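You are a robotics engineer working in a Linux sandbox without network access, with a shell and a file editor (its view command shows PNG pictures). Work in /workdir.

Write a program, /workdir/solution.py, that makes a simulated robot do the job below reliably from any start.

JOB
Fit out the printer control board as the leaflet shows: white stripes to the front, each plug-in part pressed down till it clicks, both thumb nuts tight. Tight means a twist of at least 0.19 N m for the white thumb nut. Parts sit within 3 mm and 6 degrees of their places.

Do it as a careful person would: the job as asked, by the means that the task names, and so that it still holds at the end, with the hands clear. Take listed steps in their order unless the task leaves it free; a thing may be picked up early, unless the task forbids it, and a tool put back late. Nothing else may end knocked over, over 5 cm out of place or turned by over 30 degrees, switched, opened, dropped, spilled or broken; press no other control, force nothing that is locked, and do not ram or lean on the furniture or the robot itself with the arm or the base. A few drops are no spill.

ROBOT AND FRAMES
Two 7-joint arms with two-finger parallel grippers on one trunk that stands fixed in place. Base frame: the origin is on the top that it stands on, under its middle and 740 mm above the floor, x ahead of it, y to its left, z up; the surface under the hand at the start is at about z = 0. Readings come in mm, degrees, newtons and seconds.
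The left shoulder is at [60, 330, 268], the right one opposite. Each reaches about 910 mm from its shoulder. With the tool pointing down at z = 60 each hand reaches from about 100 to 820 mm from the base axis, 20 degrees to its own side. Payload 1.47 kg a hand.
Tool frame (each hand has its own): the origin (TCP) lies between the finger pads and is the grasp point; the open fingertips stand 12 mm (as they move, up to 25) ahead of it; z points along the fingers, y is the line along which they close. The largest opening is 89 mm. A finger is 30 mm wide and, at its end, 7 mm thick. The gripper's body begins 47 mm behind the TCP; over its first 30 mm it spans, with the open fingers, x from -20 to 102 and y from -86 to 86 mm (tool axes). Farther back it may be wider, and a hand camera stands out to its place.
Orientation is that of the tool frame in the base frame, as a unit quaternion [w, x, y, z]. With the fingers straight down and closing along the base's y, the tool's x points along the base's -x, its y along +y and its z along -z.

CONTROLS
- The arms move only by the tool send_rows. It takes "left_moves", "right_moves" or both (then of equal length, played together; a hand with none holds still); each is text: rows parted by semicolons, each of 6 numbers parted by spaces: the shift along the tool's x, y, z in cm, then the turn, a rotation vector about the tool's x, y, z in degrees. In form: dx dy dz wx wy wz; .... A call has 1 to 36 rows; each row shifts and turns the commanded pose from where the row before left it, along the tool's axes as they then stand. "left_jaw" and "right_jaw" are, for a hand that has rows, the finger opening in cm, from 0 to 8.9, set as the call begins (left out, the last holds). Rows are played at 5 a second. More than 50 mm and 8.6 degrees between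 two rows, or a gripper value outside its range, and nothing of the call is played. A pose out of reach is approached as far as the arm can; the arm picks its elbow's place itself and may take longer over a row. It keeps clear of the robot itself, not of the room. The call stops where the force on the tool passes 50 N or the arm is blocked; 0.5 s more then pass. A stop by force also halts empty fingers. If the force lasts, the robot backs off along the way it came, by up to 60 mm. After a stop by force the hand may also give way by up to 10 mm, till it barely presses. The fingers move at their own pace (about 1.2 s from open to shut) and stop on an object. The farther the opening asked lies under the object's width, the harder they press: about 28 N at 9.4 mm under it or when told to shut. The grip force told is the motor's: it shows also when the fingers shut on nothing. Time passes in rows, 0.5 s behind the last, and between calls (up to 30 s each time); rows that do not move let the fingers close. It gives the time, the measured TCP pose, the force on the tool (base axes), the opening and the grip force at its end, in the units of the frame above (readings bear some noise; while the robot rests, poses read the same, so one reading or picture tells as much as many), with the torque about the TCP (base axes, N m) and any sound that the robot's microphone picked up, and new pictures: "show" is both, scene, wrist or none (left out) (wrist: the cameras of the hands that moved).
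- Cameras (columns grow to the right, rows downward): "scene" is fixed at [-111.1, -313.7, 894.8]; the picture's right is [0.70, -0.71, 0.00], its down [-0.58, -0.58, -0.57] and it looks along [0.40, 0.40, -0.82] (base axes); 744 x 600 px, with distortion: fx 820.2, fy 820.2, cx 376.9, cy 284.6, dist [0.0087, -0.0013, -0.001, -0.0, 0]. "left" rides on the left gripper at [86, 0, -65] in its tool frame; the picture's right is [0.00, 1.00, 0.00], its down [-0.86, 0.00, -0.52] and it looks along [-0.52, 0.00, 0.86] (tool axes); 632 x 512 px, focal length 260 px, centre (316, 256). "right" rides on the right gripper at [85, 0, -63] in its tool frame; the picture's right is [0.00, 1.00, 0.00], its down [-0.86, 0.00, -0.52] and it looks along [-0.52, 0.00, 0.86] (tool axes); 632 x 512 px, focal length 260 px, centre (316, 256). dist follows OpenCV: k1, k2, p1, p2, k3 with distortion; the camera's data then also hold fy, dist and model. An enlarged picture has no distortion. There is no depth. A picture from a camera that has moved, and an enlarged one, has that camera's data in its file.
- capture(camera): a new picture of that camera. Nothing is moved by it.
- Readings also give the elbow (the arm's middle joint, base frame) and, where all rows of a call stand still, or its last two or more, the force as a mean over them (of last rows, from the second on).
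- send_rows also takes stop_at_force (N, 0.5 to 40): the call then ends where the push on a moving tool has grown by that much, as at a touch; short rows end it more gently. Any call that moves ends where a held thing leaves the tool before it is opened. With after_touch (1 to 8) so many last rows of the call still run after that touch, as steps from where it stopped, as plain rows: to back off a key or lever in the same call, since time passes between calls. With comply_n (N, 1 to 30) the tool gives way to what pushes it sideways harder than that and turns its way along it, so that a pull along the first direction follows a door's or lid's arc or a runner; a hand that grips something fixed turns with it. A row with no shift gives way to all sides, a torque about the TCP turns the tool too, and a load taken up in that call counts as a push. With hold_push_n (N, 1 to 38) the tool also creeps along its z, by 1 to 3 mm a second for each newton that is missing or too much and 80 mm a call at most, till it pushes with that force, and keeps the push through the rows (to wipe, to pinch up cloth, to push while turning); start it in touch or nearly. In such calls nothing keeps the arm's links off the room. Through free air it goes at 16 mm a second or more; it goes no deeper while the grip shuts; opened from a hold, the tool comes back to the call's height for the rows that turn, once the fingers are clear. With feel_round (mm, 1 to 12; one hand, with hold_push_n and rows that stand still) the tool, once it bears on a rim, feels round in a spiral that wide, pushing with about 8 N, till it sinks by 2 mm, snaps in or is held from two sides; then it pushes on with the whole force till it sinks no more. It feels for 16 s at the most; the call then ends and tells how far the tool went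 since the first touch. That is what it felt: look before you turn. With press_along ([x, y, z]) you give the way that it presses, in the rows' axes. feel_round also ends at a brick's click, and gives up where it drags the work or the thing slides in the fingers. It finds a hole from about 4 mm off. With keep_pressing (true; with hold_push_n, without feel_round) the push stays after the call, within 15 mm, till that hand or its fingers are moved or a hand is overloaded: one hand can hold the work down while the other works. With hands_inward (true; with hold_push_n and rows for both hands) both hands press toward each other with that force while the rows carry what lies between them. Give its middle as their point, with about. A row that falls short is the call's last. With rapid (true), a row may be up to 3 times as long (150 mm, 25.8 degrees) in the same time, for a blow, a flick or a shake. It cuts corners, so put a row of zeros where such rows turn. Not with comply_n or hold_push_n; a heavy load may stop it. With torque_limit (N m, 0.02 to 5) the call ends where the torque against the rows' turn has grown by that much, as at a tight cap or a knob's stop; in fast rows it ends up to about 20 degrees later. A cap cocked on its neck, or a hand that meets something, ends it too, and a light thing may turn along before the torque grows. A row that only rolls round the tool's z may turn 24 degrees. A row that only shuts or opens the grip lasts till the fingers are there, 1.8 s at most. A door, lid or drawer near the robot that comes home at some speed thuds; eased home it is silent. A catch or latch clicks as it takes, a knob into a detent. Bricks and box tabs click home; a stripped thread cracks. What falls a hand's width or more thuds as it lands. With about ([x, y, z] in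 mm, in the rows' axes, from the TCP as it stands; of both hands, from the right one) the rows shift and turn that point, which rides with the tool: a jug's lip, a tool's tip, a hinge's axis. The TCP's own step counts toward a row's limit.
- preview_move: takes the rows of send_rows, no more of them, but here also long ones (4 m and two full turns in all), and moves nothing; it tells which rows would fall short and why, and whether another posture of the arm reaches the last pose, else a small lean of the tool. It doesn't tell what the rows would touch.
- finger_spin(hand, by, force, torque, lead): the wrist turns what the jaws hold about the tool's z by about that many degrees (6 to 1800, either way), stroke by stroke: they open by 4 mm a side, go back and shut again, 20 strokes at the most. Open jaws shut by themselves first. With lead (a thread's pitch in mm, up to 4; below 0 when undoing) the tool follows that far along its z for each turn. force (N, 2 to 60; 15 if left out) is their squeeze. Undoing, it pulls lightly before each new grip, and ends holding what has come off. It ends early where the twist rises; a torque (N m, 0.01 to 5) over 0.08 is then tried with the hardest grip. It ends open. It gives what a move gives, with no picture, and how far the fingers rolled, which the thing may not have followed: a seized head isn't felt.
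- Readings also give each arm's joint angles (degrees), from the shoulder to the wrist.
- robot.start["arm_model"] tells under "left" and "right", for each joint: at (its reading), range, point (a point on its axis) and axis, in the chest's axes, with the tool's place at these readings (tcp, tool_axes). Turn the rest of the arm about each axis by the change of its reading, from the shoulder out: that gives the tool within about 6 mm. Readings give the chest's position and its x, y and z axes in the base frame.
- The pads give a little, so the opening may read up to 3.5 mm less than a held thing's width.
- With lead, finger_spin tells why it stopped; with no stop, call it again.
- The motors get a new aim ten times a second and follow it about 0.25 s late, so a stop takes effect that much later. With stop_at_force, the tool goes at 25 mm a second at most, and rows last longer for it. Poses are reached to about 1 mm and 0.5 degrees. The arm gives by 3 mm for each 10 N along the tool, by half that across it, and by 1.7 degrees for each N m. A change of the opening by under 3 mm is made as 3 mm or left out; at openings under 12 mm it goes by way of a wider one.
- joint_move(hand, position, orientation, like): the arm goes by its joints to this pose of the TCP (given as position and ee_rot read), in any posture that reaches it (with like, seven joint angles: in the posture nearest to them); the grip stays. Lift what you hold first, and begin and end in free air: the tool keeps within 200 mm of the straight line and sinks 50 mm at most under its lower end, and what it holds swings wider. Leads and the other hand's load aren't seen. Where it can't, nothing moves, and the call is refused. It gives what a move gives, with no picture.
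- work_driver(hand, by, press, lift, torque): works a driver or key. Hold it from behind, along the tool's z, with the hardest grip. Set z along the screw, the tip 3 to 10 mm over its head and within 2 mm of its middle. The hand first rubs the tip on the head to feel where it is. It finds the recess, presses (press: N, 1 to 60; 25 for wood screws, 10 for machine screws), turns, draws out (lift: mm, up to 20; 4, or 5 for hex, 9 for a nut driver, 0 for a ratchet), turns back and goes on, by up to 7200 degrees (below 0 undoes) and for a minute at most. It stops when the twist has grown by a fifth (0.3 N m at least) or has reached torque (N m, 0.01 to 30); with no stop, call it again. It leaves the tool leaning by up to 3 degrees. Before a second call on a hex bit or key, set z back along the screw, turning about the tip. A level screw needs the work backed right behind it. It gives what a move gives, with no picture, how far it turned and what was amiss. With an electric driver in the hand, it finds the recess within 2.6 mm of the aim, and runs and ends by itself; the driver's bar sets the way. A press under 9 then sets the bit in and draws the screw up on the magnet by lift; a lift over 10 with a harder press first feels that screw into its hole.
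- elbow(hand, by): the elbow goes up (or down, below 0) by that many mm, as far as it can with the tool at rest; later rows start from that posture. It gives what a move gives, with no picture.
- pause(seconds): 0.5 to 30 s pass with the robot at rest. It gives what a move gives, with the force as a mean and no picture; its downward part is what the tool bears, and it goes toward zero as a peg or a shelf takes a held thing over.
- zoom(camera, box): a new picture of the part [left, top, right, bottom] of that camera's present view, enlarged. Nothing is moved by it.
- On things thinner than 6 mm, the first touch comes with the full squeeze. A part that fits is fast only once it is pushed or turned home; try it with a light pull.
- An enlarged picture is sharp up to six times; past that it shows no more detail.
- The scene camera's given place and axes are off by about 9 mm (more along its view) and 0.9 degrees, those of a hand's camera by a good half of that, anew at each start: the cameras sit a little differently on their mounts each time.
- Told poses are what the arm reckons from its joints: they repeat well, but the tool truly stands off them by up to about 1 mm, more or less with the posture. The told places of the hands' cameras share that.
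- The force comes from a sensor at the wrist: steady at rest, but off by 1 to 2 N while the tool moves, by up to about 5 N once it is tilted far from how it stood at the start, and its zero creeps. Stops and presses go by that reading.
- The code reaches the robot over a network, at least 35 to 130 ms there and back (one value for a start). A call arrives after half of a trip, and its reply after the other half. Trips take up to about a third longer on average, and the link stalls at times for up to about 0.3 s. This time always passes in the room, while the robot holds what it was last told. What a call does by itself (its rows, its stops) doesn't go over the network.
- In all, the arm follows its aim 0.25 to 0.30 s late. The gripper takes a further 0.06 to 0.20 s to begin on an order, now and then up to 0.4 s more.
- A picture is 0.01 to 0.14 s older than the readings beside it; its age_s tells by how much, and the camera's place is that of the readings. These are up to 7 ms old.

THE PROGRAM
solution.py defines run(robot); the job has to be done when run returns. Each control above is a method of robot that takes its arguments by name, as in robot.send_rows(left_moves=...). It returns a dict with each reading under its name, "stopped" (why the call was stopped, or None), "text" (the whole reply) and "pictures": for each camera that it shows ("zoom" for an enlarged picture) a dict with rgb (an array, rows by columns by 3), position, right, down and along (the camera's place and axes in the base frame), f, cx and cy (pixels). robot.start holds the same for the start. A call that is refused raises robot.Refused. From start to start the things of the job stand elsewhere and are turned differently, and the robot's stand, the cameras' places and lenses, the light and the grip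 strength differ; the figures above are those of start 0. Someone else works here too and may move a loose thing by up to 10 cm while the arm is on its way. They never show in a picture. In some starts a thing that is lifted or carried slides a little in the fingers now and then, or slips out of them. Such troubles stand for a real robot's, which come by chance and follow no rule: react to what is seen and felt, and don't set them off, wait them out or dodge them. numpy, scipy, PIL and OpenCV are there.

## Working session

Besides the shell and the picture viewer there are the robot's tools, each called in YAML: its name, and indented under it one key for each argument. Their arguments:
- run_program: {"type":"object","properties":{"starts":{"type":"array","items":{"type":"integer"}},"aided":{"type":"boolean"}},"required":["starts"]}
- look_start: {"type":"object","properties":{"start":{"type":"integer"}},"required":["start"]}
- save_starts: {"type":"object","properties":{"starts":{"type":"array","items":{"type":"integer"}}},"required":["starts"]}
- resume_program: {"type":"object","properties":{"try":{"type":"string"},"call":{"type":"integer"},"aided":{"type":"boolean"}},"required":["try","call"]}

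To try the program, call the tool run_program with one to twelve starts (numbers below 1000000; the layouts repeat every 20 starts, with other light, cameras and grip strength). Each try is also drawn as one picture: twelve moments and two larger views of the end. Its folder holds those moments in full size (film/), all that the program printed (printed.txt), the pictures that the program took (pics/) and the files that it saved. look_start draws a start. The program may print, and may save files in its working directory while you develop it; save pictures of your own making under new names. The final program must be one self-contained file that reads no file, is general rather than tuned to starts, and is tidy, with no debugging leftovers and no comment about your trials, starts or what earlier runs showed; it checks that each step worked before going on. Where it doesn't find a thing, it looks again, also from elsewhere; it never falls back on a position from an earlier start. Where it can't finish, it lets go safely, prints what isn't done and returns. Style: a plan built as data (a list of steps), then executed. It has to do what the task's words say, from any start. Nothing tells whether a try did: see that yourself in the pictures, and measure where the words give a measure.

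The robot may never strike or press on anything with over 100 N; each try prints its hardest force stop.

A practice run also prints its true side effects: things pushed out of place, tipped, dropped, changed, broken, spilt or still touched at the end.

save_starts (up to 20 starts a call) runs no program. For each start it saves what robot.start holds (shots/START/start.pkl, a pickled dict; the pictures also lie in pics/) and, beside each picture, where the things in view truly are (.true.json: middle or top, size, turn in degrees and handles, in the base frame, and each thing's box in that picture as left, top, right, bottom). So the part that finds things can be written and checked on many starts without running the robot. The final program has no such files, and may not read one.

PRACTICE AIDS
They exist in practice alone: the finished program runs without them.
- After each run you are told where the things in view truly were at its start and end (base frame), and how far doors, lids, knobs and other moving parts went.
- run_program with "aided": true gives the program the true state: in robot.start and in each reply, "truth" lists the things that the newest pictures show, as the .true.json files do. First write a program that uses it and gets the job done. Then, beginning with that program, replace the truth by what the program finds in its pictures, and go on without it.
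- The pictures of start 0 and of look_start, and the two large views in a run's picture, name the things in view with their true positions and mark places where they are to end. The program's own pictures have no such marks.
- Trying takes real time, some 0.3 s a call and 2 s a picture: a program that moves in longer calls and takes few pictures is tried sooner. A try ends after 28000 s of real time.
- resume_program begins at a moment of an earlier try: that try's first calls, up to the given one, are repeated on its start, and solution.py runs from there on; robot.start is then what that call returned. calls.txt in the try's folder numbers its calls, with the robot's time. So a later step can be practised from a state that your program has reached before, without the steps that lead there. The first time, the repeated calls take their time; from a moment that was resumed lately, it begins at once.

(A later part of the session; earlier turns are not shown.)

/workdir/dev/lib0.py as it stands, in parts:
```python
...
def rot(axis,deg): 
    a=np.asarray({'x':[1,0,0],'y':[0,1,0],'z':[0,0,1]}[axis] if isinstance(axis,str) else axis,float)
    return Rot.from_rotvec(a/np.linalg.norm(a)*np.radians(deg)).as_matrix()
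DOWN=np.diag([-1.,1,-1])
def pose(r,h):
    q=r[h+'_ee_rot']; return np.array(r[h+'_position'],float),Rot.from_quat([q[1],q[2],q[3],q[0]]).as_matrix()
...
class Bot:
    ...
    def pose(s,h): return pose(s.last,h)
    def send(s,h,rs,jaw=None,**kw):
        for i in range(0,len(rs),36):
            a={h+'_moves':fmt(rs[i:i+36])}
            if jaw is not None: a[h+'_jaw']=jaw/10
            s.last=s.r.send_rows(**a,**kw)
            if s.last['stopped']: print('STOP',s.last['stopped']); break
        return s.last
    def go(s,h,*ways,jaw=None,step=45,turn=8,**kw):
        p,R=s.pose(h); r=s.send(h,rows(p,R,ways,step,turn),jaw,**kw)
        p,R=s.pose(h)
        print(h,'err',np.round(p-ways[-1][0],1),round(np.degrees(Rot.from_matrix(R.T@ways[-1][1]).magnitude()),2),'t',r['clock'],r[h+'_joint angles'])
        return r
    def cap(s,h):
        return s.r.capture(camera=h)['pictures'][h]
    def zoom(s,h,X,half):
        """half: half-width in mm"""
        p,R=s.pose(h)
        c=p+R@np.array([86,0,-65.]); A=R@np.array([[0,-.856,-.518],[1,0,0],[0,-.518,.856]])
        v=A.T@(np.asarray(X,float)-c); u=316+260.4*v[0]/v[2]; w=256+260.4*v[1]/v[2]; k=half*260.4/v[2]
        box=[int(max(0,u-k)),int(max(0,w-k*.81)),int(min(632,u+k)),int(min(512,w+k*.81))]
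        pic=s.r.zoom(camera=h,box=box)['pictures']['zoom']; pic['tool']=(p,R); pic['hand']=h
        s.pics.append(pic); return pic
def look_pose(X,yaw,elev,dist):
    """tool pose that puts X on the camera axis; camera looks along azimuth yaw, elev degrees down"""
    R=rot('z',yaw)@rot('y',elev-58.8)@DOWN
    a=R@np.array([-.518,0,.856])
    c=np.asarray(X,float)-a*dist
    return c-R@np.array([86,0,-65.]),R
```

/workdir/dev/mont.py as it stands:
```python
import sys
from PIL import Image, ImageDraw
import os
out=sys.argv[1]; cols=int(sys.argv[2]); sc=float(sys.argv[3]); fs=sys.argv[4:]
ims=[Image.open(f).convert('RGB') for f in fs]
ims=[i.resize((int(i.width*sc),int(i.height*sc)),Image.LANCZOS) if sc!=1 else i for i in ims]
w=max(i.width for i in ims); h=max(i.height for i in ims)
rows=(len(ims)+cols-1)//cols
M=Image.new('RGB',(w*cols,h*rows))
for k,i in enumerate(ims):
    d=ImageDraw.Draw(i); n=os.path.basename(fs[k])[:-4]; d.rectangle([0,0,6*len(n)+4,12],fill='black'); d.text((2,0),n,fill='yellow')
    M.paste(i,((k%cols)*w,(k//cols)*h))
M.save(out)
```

View /workdir/view/a.png

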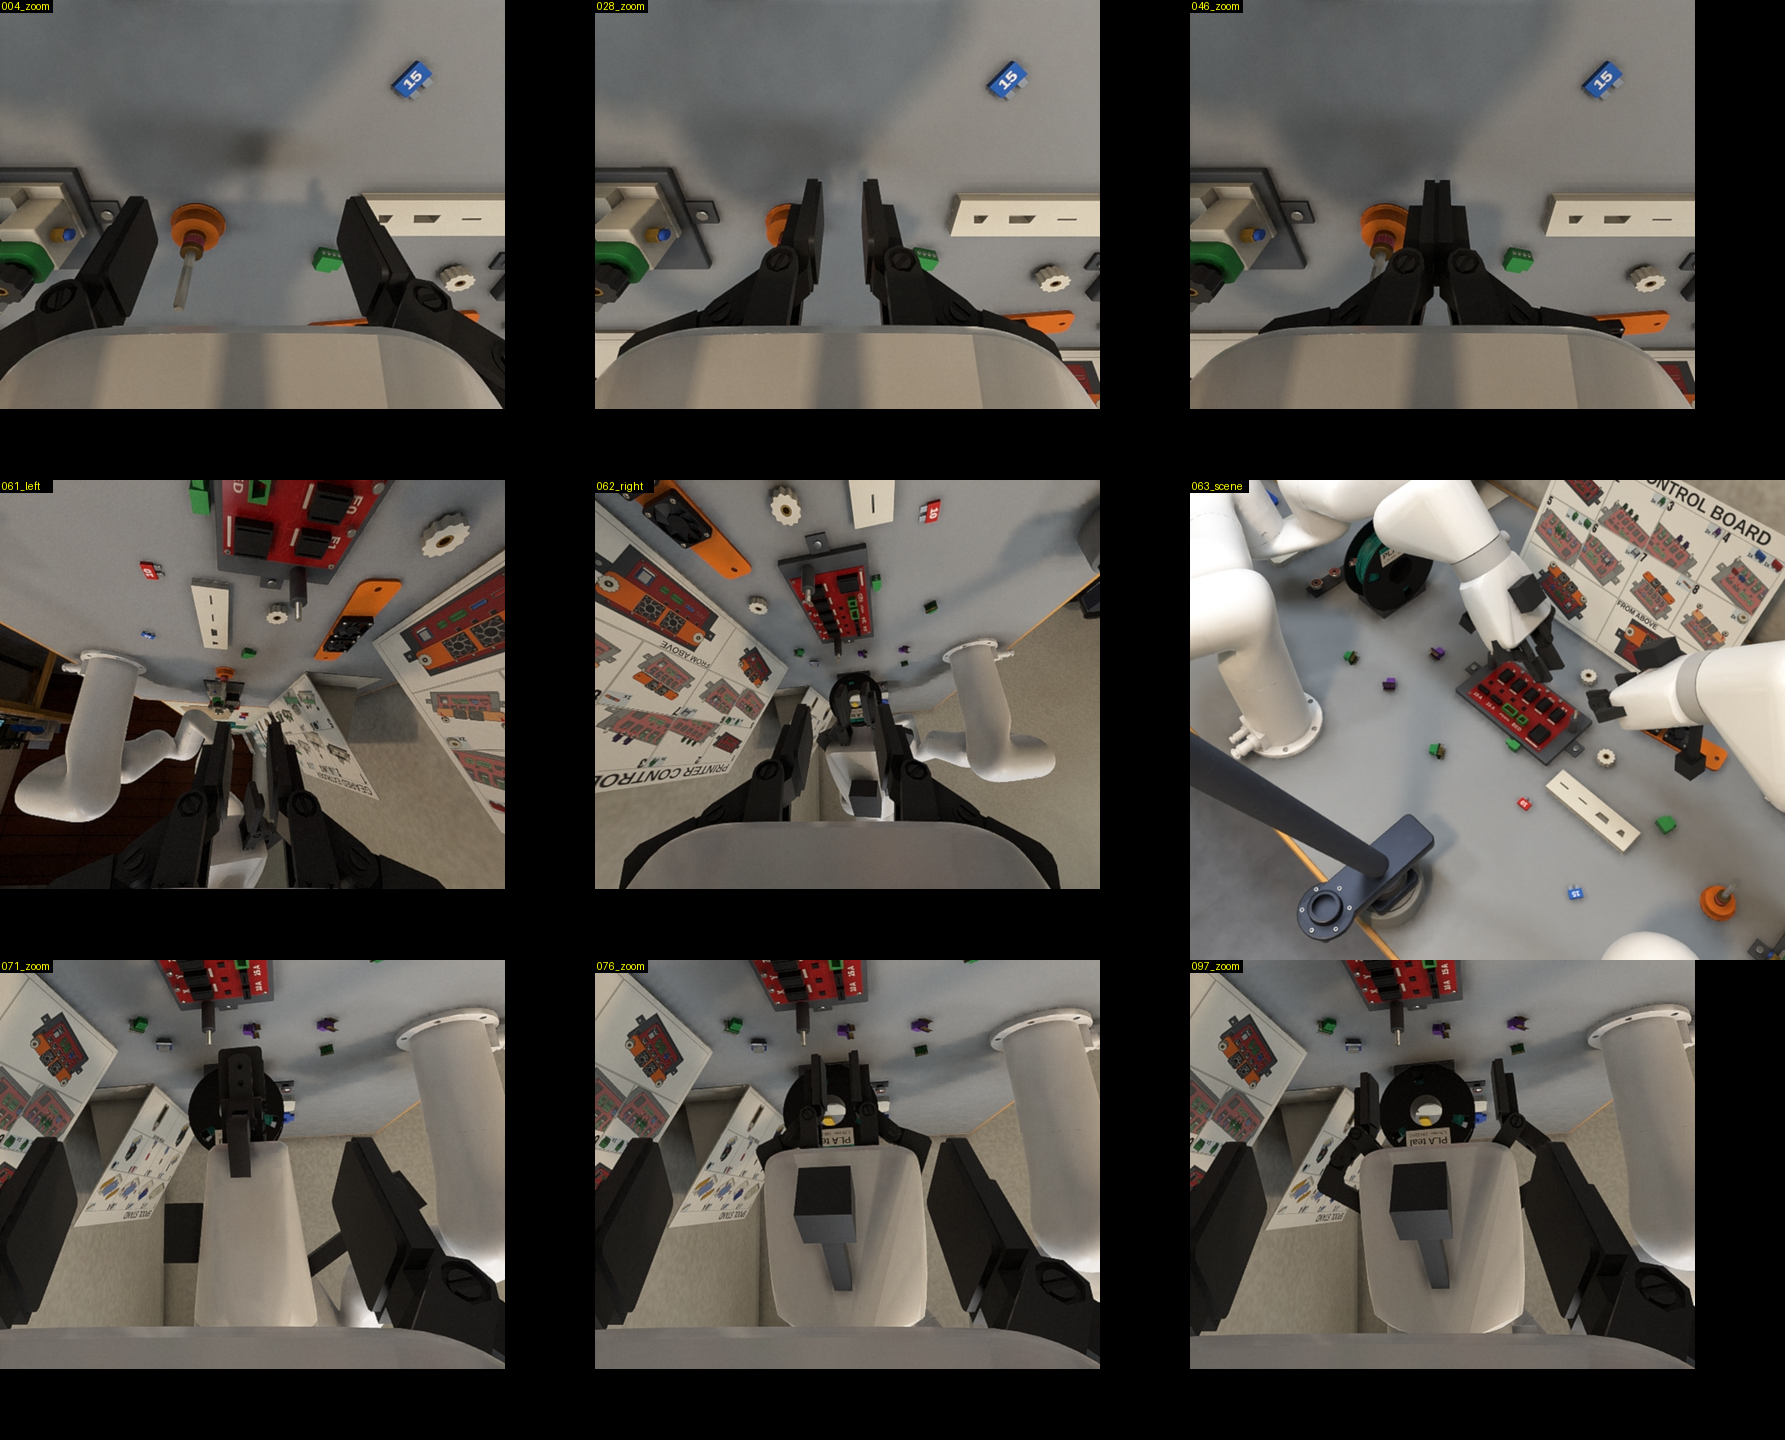

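View /workdir/runs/005_start0/film.png

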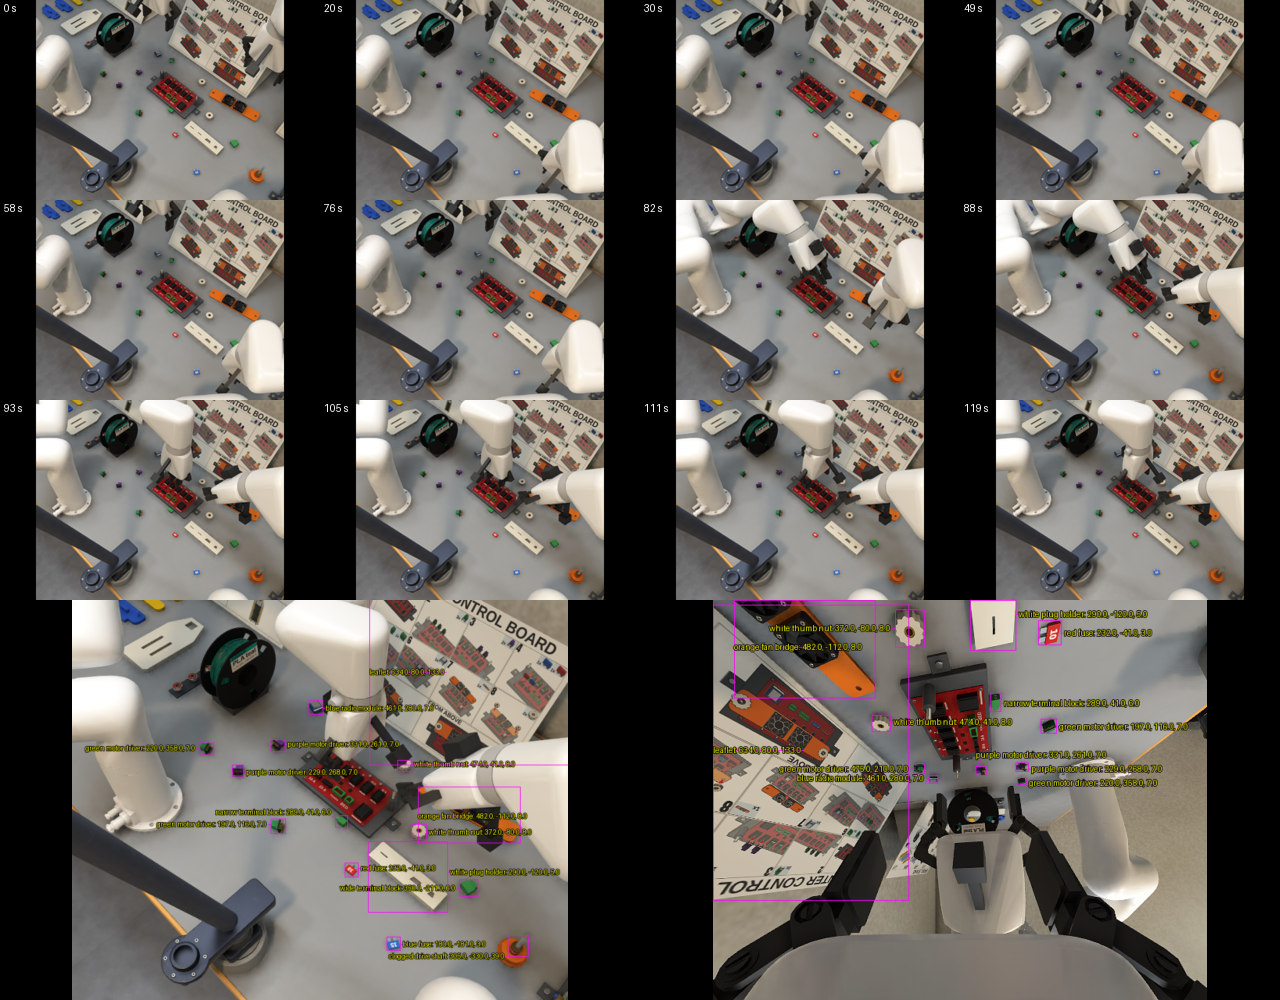

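```bash
cd /workdir
cat > dev/kin0.py <<'E'
import numpy as np
from scipy.spatial.transform import Rotation as Rot
class Chain:
    def __init__(s,m,chest):
        s.q0=np.array(m['at']); s.lim=np.array(m['range']); s.pt=np.array(m['point'])+chest; s.ax=np.array(m['axis']); s.ax/=np.linalg.norm(s.ax,axis=1)[:,None]
        s.tcp=np.array(m['tcp'])+chest; s.R0=np.array(m['tool_axes']).T
        s.K=np.array([np.cross(np.eye(3),a) for a in s.ax]); s.K2=s.K@s.K
    def fk(s,q):
        q=np.atleast_2d(q); a=np.radians(q-s.q0); n=len(q)
        R=np.tile(np.eye(3),(n,1,1)); t=np.zeros((n,3)); P=np.empty((n,7,3)); A=np.empty((n,7,3))
        for j in range(7):
            P[:,j]=R@s.pt[j]+t; A[:,j]=R@s.ax[j]
            R=R@(np.eye(3)+np.sin(a[:,j])[:,None,None]*s.K[j]+(1-np.cos(a[:,j]))[:,None,None]*s.K2[j])
            t=P[:,j]-R@s.pt[j]
        return R@s.tcp+t,R@s.R0,P,A
    def ik(s,p,R,q,its=40,margin=6):
        q=np.array(np.atleast_2d(q),float)
        for _ in range(its):
            x,Q,P,A=s.fk(q)
            e=np.c_[(p-x)/300,Rot.from_matrix(R@Q.transpose(0,2,1)).as_rotvec()]
            J=np.concatenate([np.cross(A,x[:,None]-P)/300,A],2)
            d=(J@np.linalg.solve(J.transpose(0,2,1)@J+1e-3*np.eye(6),e[...,None]))[...,0]
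            d*=np.minimum(1,.5/np.maximum(1e-9,np.abs(d).max(1)))[:,None]
            q=np.clip(q+np.degrees(d),s.lim[:,0]+margin,s.lim[:,1]-margin)
        return q,np.linalg.norm(e,axis=1)<3e-3
E
cat > dev/t1.py <<'E'
import sys; sys.path.insert(0,'dev')
from kin0 import *; from lib0 import *
np.set_printoptions(precision=1,suppress=True,linewidth=200)
d=pickle.load(open('shots/0/start.pkl','rb'))
C={h:Chain(d['arm_model'][h],np.array(d['chest position'])) for h in ('left','right')}
print(C['right'].fk([107.9, -58.4, -60.7, 140.5, -48.6, 81.8, -106.3])[0], C['left'].fk([73.2, -51.7, -49.2, 128.0, -36.3, 91.3, -143.4])[0])
x,R,P,A=C['right'].fk(np.zeros(7)); print(x,R,P,A)
rng=np.random.default_rng(0)
def fam(h,p,R):
    c=C[h]; t=time.time(); q,ok=c.ik(np.array(p,float),R,rng.uniform(c.lim[:,0],c.lim[:,1],(300,7))); q=q[ok]
    P=c.fk(q)[2]; o=np.argsort(-P[:,3,2]); print(p,len(q),time.time()-t)
    k=[]
    for i in o:
        if all(np.abs(q[i]-q[j]).max()>35 for j in k): k.append(i); print('  ',q[i],P[i,3],P[i,4])
        if len(k)>7: break
fam('right',[330,-20,170],rot('x',45)@rot('z',90)@DOWN)
fam('right',[179,-300,25],DOWN)
fam('right',[27,-92,25],rot('z',90)@DOWN)
E
python3 dev/t1.py
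```

```text
[[ 349.8 -150.2  200.1]] [[399.6 329.3 299.9]]
[[ -41.1 -330.  1150.3]] [[[-1. -0.  0.]
  [ 0. -1. -0.]
  [ 0. -0.  1.]]] [[[  60.  -329.9  268.1]
  [  60.  -329.9  268.1]
  [  60.  -329.9  561.1]
  [ 112.5 -329.9  561.1]
  [  35.  -329.9  903.5]
  [  35.  -329.9  903.5]
  [ -41.1 -330.  1000.5]]] [[[ 0.  0.  1.]
  [-0.  1.  0.]
  [-0.  0.  1.]
  [ 0.  1.  0.]
  [ 0. -0.  1.]
  [ 0.  1.  0.]
  [ 0. -0.  1.]]]
[330, -20, 170] 124 0.0670928955078125
   [ 39.2 -17.2  -1.1 154.3  73.6  35.2  67.6] [  32.5 -353.6  563.5] [ 259.7 -174.   365.1]
   [-153.7   17.4 -169.   154.    76.1   38.6   66.3] [  21.1 -338.   563.1] [ 260.4 -172.9  366.1]
   [-130.4   17.6  169.   154.6   71.3   32.4   68.8] [  42.1 -366.4  563. ] [ 259.1 -175.   364. ]
   [  26.9    7.2  -10.2  139.8 -106.7  -46.3 -133.1] [ 142.7 -298.5  552.3] [ 385.5 -231.2  307.8]
   [-152.4   -7.2  169.   139.8 -106.6  -46.4 -133.1] [ 142.5 -298.   552.3] [ 385.5 -231.2  307.8]
   [ -9.  -23.8  43.3 153.4  83.2  51.1  63.7] [ -16.5 -281.4  551.6] [ 261.8 -170.7  368.3]
   [ 82.  -24.1 -41.8 156.5  58.   21.2  77.2] [  82.9 -417.8  551.5] [ 255.9 -182.6  356.4]
   [ 169.    -8.2 -151.2  139.1 -111.   -41.9 -130.1] [ 150.7 -321.8  551.5] [ 388.2 -229.1  309.9]
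[179, -300, 25] 15 0.06591153144836426
   [ 42.8 -10.  -22.6 168.9 169.  -20.7  30.7] [  71.3 -346.9  565. ] [ 244.4 -261.2  271.8]
   [ 165.3   10.  -157.3  168.8 -169.   -20.8   -2.5] [  61.9 -309.5  565. ] [ 255.  -303.4  271.8]
   [ -24.7  -11.1   30.1  169.2 -164.4  -21.1   -9.7] [  60.1 -300.9  564.3] [ 254.  -312.8  271.8]
   [-123.8   11.6  147.5  169.4  162.7  -21.3   40.5] [  74.7 -358.6  564. ] [ 236.9 -250.7  271.8]
   [ 123.4   20.9 -129.4  173.  -140.8  -25.9  -44.2] [  53.4 -246.2  553.6] [ 233.5 -353.   271.8]
   [ -61.2  -24.1   53.3  174.2 -135.7  -27.9  -51.2] [  53.2 -230.1  548.4] [ 226.7 -359.2  271.8]
   [ 89.7 -24.3 -53.5 174.2 135.3 -28.1  79.9] [ 101.8 -422.2  548. ] [ 192.4 -225.2  271.8]
[27, -92, 25] 92 0.06479454040527344
   [ -74.    16.2  169.   175.    -8.5   21.1 -166.6] [  78.5 -358.   563.8] [  44.6 -165.8  271.9]
   [ 118.9  -17.2  -28.3  174.5  -21.8   22.2 -158. ] [ 102.3 -355.1  561.6] [  55.5 -162.5  271.8]
   [ 69.9 -18.3  37.4 174.   28.8  23.3 169. ] [  12.1 -368.2  559.4] [  12.7 -166.6  271.8]
   [-112.7   18.9 -139.1  173.8   31.5   23.9  167.3] [   6.2 -369.3  558.2] [  10.3 -166.2  271.8]
   [ -40.7   22.3  125.2  172.7  -42.8   27.1 -143.9] [ 150.9 -351.6  550.7] [  71.8 -153.4  271.8]
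   [-113.3  -11.2 -143.9  145.9  164.8  -25.8   26. ] [  70.4 -227.4  547.3] [ -6.3 -23.6 271.8]
   [ 130.3   11.3  -37.6  145.9 -164.1  -25.9  -11.1] [  20.8 -234.2  547.2] [ 41.6 -17.4 271.8]
   [ 55.5  13.1  49.6 146.6 157.4 -26.6  34.8] [  83.4 -225.3  545.8] [-16.4 -29.6 271.8]
```

```bash
cd /workdir; cat > solution.py <<'E'
import sys; sys.path.insert(0,'/workdir/dev')
from lib0 import *; from kin0 import *
np.set_printoptions(precision=1,suppress=True,linewidth=200)
def run(robot):
    print('T0',time.time())
    b=Bot(robot); d=robot.start
    C={h:Chain(d['arm_model'][h],np.array(d['chest position'])) for h in ('left','right')}
    def jm(h,p,R,seed):
        q,ok=C[h].ik(np.array(p,float),R,seed); q=q[0]; assert ok[0]
        x,y,z,w=Rot.from_matrix(R).as_quat(); t=b.last['clock']; q0=np.array(b.last[h+'_joint angles']); tt=time.time()
        try: b.last=robot.joint_move(hand=h,position=[float(v) for v in p],orientation=[w,x,y,z],like=[float(v) for v in q])
        except robot.Refused as e: print('REFUSED',e); return
        print('JM',h,'asked',q,'got',b.last[h+'_joint angles'],'err',b.pose(h)[0]-p,'dt',round(b.last['clock']-t,1),'dq',np.abs(q-q0).max().round(),'real',round(time.time()-tt,1),b.last['stopped'])
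    # fingertip reach
    X=np.array([170,-80,0.])
    jm('right',X+[0,0,120],rot('z',-30)@DOWN,[90,-20,-30,160,-20,40,-110])
    print([l for l in b.last['text'].split('\n') if not l.startswith(('left_','right_','chest'))])
    R=rot('z',-30)@DOWN
    for jaw in (88,60,40,30,20,10,0):
        b.go('right',(X+[0,0,36],R),jaw=jaw)
        r=b.send('right',[np.r_[0,0,.1,0,0,0]]*30,stop_at_force=3)
        print(jaw,r['right_width'],r['right_grasp_force'],r['right_position'],r['right_wrist_force'],r['stopped'],r['clock'])
        b.go('right',(X+[0,0,36],R))
    b.go('right',(X+[0,0,150],R),jaw=40)
    H=np.array([330,0,150.])
    RL=rot('x',-45)@rot('z',-90)@DOWN; RR=rot('x',45)@rot('z',90)@DOWN
    jm('right',H-RR[:,2]*120,RR,[82,-24,-42,156,58,21,77])
    jm('left',H-RL[:,2]*25,RL,[82,-24,-42,156,58,21,77])
    b.send('left',[np.zeros(6)]*2,jaw=20)
    for dd in (100,70,50,40,30):
        b.go('right',(H-RR[:,2]*dd-RL[:,2]*5-RR[:,2]*15,RR),jaw=40)
        print(b.last['stopped'],b.last['right_wrist_force'],b.last['left_wrist_force'],b.last['left_position'],[l for l in b.last['text'].split('\n') if not l.startswith(('left_','right_','chest'))])
        if dd in (70,30):
            for h in ('left','right'):
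                p=b.cap(h); p.update(tool=b.pose(h),hand=h,other=b.pose('left' if h=='right' else 'right')); b.pics.append(p)
    b.go('right',(H-RR[:,2]*150,RR),jaw=40)
    jm('left',[330,60,150],DOWN,[74,-22,-27,145,-13,54,-123])
    b.go('right',look_pose([330,60,200],90,10,330),jaw=88)
    for jaw in (20,88):
        b.send('left',[np.zeros(6)]*2,jaw=jaw)
        for lyaw in (0,90):
            b.go('left',([330,60,150],rot('z',lyaw)@DOWN))
            for half in (230,70):
                p=b.zoom('right',[330,60,260] if half>100 else [330,60,160],half); p.update(other=b.pose('left'),w=b.last['left_width'])
    pickle.dump(b.pics,open('pics.pkl','wb'))
    print('T1',time.time())
E
```

```text
(no output)
```

run_program:
  starts: [0,3]

```text
start 0: the program ran to its end; ended at 78 s after 52 calls; force stops 0; side effects: none; picture: runs/006_start0/film.png
truly, at the start (base frame, mm): orange fan bridge middle [482.0, -112.0, 8.0], turned 99.0 degrees; green motor driver middle [220.0, 358.0, 7.0], turned 115.0 degrees; green motor driver middle [475.0, 210.0, 7.0], turned -136.0 degrees; green motor driver middle [197.0, 116.0, 7.0], turned 124.0 degrees; purple motor driver middle [229.0, 268.0, 7.0], turned 44.0 degrees; purple motor driver middle [331.0, 261.0, 7.0], turned 2.0 degrees; blue radio module middle [461.0, 280.0, 7.0], turned -16.0 degrees; red fuse middle [232.0, -41.0, 3.0], turned -88.0 degrees; blue fuse middle [180.0, -181.0, 3.0], turned -35.0 degrees; wide terminal block middle [350.0, -211.0, 6.0], turned -106.0 degrees; narrow terminal block middle [289.0, 41.0, 6.0], turned 67.0 degrees; white thumb nut middle [474.0, 41.0, 8.0], turned -113.0 degrees; white thumb nut middle [372.0, -80.0, 8.0], turned -63.0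 degrees; white plug holder middle [290.0, -120.0, 5.0], turned -90.0 degrees; clogged drive shaft middle [305.0, -330.0, 39.0], turned -90.0 degrees; orange shaft holder middle [305.0, -330.0, 8.0], turned -90.0 degrees
truly, at the end (base frame, mm): orange fan bridge middle [482.0, -112.0, 8.0], turned 99.0 degrees; green motor driver middle [220.0, 358.0, 7.0], turned 115.0 degrees; green motor driver middle [475.0, 210.0, 7.0], turned -136.0 degrees; green motor driver middle [197.0, 116.0, 7.0], turned 124.0 degrees; purple motor driver middle [229.0, 268.0, 7.0], turned 44.0 degrees; purple motor driver middle [331.0, 261.0, 7.0], turned 2.0 degrees; blue radio module middle [461.0, 280.0, 7.0], turned -16.0 degrees; red fuse middle [232.0, -41.0, 3.0], turned -88.0 degrees; blue fuse middle [180.0, -181.0, 3.0], turned -35.0 degrees; wide terminal block middle [350.0, -211.0, 6.0], turned -106.0 degrees; narrow terminal block middle [289.0, 41.0, 6.0], turned 67.0 degrees; white thumb nut middle [474.0, 41.0, 8.0], turned -113.0 degrees; white thumb nut middle [372.0, -80.0, 8.0], turned -63.0 degrees; white plug holder middle [290.0, -120.0, 5.0], turned -90.0 degrees; clogged drive shaft middle [305.0, -330.0, 39.0], turned -90.0 degrees; leaflet middle [634.0, 80.0, 133.0], turned -90.0 degrees
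, 0.7] stopped in row 14 (right hand): the force on the tool changed by as much as was asked; the commanded pose now lies on the row's line, as far along as the tool got 41.0
right err [-0.4 -0.3 -0.7] 0.27 t 41.8 [82.5, -12.9, -19.3, 168.8, -10.1, 23.5, -77.1]
right err [ 0.3 -0.2  0.3] 0.42 t 43.0 [80.1, -36.0, -14.1, 161.4, -10.6, 54.1, -75.2]
JM right asked [ 58.4 -40.9 -32.5 159.5  30.7  37.1  96.7] got [58.2, -40.8, -32.4, 159.3, 30.7, 37.5, 96.5] err [-0.1 -0.3  0.3] dt 4.1 dq 172.0 real 1.0 None
JM left asked [ 83.3 -23.4 -42.6 156.1  59.4  20.9  76.2] got [82.9, -23.4, -42.3, 156.1, 59.8, 21.1, 75.7] err [0.2 0.2 0.2] dt 4.9 dq 213.0 real 1.3 None
right err [ 0.5 -0.2 -0.5] 0.26 t 54.7 [59.4, -39.8, -31.9, 159.1, 32.0, 35.9, 96.8]
None [0.3, -0.4, 0.1] [0.2, 0.1, 0.0] [330.1, 17.8, 167.7] ['clock: 54.7', "right joints allow a turn about the tool's z of: [90.0, -340.0]"]
right err [-0.4 -0.3  0.3] 0.26 t 55.5 [65.8, -35.2, -33.8, 159.3, 37.8, 29.8, 93.2]
None [0.0, -0.3, 0.2] [0.2, 0.1, 0.2] [330.1, 17.7, 167.7] ['clock: 55.5', "right joints allow a turn about the tool's z of: [90.0, -340.0]"]
right err [0.2 1.3 0.7] 0.42 t 56.3 [73.3, -32.1, -38.3, 158.6, 42.0, 25.6, 89.6]
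None [0.4, -0.3, 0.0] [0.2, 0.0, 0.3] [329.9, 17.5, 167.6] ['clock: 56.3', "right joints allow a turn about the tool's z of: [100.0, -340.0]"]
right err [-0.2 -0.6 -1.1] 0.34 t 57.1 [76.0, -30.6, -39.3, 158.8, 44.5, 23.2, 87.7]
None [0.4, -0.5, -0.1] [0.3, 0.1, 0.2] [330.0, 17.6, 167.6] ['clock: 57.1', "right joints allow a turn about the tool's z of: [100.0, -340.0]"]
right err [0.  0.1 0.3] 0.34 t 57.9 [79.3, -28.9, -40.9, 158.1, 47.6, 21.4, 85.9]
None [0.3, -0.3, 0.2] [0.3, -0.1, 0.1] [330.0, 17.5, 167.7] ['clock: 57.9', "right joints allow a turn about the tool's z of: [100.0, -340.0]"]
right err [ 1.  -0.  -0.7] 0.37 t 59.1 [53.6, -44.7, -32.0, 158.1, 26.4, 43.5, 99.4]
JM left asked [  76.5  -12.3  -31.   141.9   -8.4   48.9 -128.4] got [77.1, -12.4, -31.6, 142.0, -8.5, 48.9, -128.3] err [-0.3 -0.1 -0.1] dt 4.8 dq 204.0 real 1.3 None
right err [ 0.   0.6 -0.4] 0.49 t 65.4 [45.8, -51.9, -36.6, 156.9, 22.5, 54.4, 95.7]
left err [ 0.5  0.6 -0.3] 0.16 t 67.1 [77.0, -12.4, -31.7, 142.0, -8.5, 48.9, -128.4]
left err [-0.2 -0.9 -0.1] 0.23 t 70.1 [64.6, -11.1, -19.3, 142.0, -4.9, 48.6, -41.2]
left err [ 0.6  1.  -0.1] 0.28 t 75.2 [71.3, -11.7, -26.0, 141.9, -7.0, 48.9, -129.7]
left err [-1.  -0.9 -0.3] 0.3 t 78.2 [63.5, -10.9, -18.2, 141.8, -4.3, 49.0, -41.3]
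T1 1798330231.0715659

start 3: the program ran to its end; ended at 83 s after 52 calls; force stops 0; side effects: none; picture: runs/006_start3/film.png
truly, at the start (base frame, mm): orange fan bridge middle [476.0, 60.0, 8.0], turned -79.0 degrees; green motor driver middle [252.0, 32.0, 7.0], turned -168.0 degrees; green motor driver middle [498.0, 280.0, 7.0], turned 67.0 degrees; green motor driver middle [249.0, 246.0, 7.0], turned 155.0 degrees; purple motor driver middle [389.0, 167.0, 7.0], turned 15.0 degrees; purple motor driver middle [459.0, -148.0, 7.0], turned 95.0 degrees; blue radio module middle [122.0, 41.0, 7.0], turned 9.0 degrees; red fuse middle [271.0, 107.0, 3.0], turned 94.0 degrees; blue fuse middle [500.0, -97.0, 3.0], turned 104.0 degrees; wide terminal block middle [176.0, 16.0, 6.0], turned -78.0 degrees; narrow terminal block middle [519.0, -318.0, 6.0], turned -140.0 degrees; white thumb nut middle [387.0, -180.0, 8.0], turned -54.0 degrees; white thumb nut middle [381.0, -289.0, 8.0], turned -84.0 degrees; teal filament spool middle [365.0, 335.0, 84.0], turned 0.0 degrees; leaflet middle [630.0, -6.0, 133.0], turned -89.0 degrees; white plug holder middle [290.0, -220.0, 5.0], turned -90.0 degrees
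truly, at the end (base frame, mm): orange fan bridge middle [476.0, 60.0, 8.0], turned -79.0 degrees; green motor driver middle [252.0, 32.0, 7.0], turned -168.0 degrees; green motor driver middle [498.0, 280.0, 7.0], turned 67.0 degrees; green motor driver middle [249.0, 246.0, 7.0], turned 155.0 degrees; purple motor driver middle [389.0, 167.0, 7.0], turned 15.0 degrees; purple motor driver middle [459.0, -148.0, 7.0], turned 95.0 degrees; blue radio module middle [122.0, 41.0, 7.0], turned 9.0 degrees; red fuse middle [271.0, 107.0, 3.0], turned 94.0 degrees; blue fuse middle [500.0, -97.0, 3.0], turned 104.0 degrees; wide terminal block middle [176.0, 16.0, 6.0], turned -78.0 degrees; narrow terminal block middle [519.0, -318.0, 6.0], turned -140.0 degrees; white thumb nut middle [387.0, -180.0, 8.0], turned -54.0 degrees; white thumb nut middle [381.0, -289.0, 8.0], turned -84.0 degrees; white plug holder middle [290.0, -220.0, 5.0], turned -90.0 degrees; teal filament spool middle [365.0, 335.0, 84.0], turned 0.0 degrees; leaflet middle [630.0, -6.0, 133.0], turned -89.0 degrees
d in row 14 (right hand): the force on the tool changed by as much as was asked; the commanded pose now lies on the row's line, as far along as the tool got 42.9
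right err [ 0.6 -0.7 -0.1] 0.31 t 43.8 [82.4, -13.0, -19.2, 168.7, -10.0, 23.9, -77.3]
right err [-0.4  0.4  0.1] 0.37 t 45.0 [80.0, -35.9, -14.0, 161.4, -10.2, 53.9, -75.1]
JM right asked [ 58.4 -40.9 -32.6 159.5  30.7  37.1  96.7] got [58.3, -41.0, -32.5, 159.5, 30.6, 37.0, 96.8] err [ 0.2 -0.2 -0.1] dt 4.2 dq 172.0 real 0.9 None
JM left asked [ 83.3 -23.4 -42.5 156.1  59.4  20.9  76.2] got [82.2, -23.1, -41.6, 156.1, 60.3, 21.3, 75.4] err [-0.3  0.1  0.2] dt 5.3 dq 231.0 real 1.4 None
right err [ 0.4  0.2 -0.2] 0.42 t 57.4 [59.7, -39.6, -32.3, 158.8, 31.7, 36.4, 97.0]
None [0.0, -0.1, 0.5] [-0.3, 0.4, 0.4] [329.8, 17.6, 168.1] ['clock: 57.4', "right joints allow a turn about the tool's z of: [90.0, -340.0]"]
right err [-0.5  0.1 -0. ] 0.21 t 58.2 [66.2, -35.3, -34.2, 159.4, 37.6, 29.7, 93.0]
None [0.1, -0.1, 0.3] [-0.3, 0.5, 0.3] [329.8, 17.5, 168.1] ['clock: 58.2', "right joints allow a turn about the tool's z of: [90.0, -340.0]"]
right err [ 0.  -0.2  0. ] 0.32 t 59.3 [72.1, -31.8, -37.2, 158.7, 42.9, 25.9, 89.0]
None [-0.2, 0.1, 0.3] [-0.3, 0.5, 0.3] [329.8, 17.6, 168.2] ['clock: 59.3', "right joints allow a turn about the tool's z of: [100.0, -340.0]"]
right err [ 0.1 -0.1  0.4] 0.31 t 60.2 [74.7, -30.2, -37.9, 158.5, 45.4, 23.8, 87.8]
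None [-0.1, 0.2, 0.1] [-0.2, 0.4, 0.3] [329.9, 17.6, 168.2] ['clock: 60.2', "right joints allow a turn about the tool's z of: [100.0, -340.0]"]
right err [-0.2 -0.1 -0.2] 0.31 t 61.0 [79.6, -28.8, -41.5, 157.8, 47.0, 21.9, 86.1]
None [0.1, -0.1, 0.5] [-0.3, 0.6, 0.3] [329.8, 17.6, 168.1] ['clock: 61.0', "right joints allow a turn about the tool's z of: [100.0, -340.0]"]
right err [-0.1 -0.3 -0.2] 0.43 t 62.5 [52.6, -44.9, -31.0, 158.5, 27.3, 43.5, 98.7]
JM left asked [  76.5  -12.2  -31.   141.9   -8.3   48.9 -128.4] got [75.8, -12.4, -30.3, 142.1, -8.5, 48.8, -128.4] err [-0.2  0.2  0.2] dt 4.9 dq 204.0 real 1.2 None
right err [-0.1  0.2  0.1] 0.34 t 68.9 [45.8, -52.1, -36.8, 157.1, 22.5, 54.3, 95.7]
left err [-0.2 -0.8  0. ] 0.38 t 70.8 [75.9, -12.0, -30.5, 141.7, -7.6, 49.1, -128.9]
left err [ 0.4  0.1 -0.5] 0.26 t 74.1 [63.6, -10.9, -18.4, 141.8, -4.7, 48.8, -41.4]
left err [ 0.2  0.4 -0.3] 0.43 t 79.5 [73.9, -12.2, -28.5, 142.2, -7.9, 48.6, -129.1]
left err [-0.2  0.6 -0.4] 0.47 t 82.8 [61.8, -11.2, -16.6, 142.4, -4.2, 48.2, -41.4]
T1 1798330232.2395933
```

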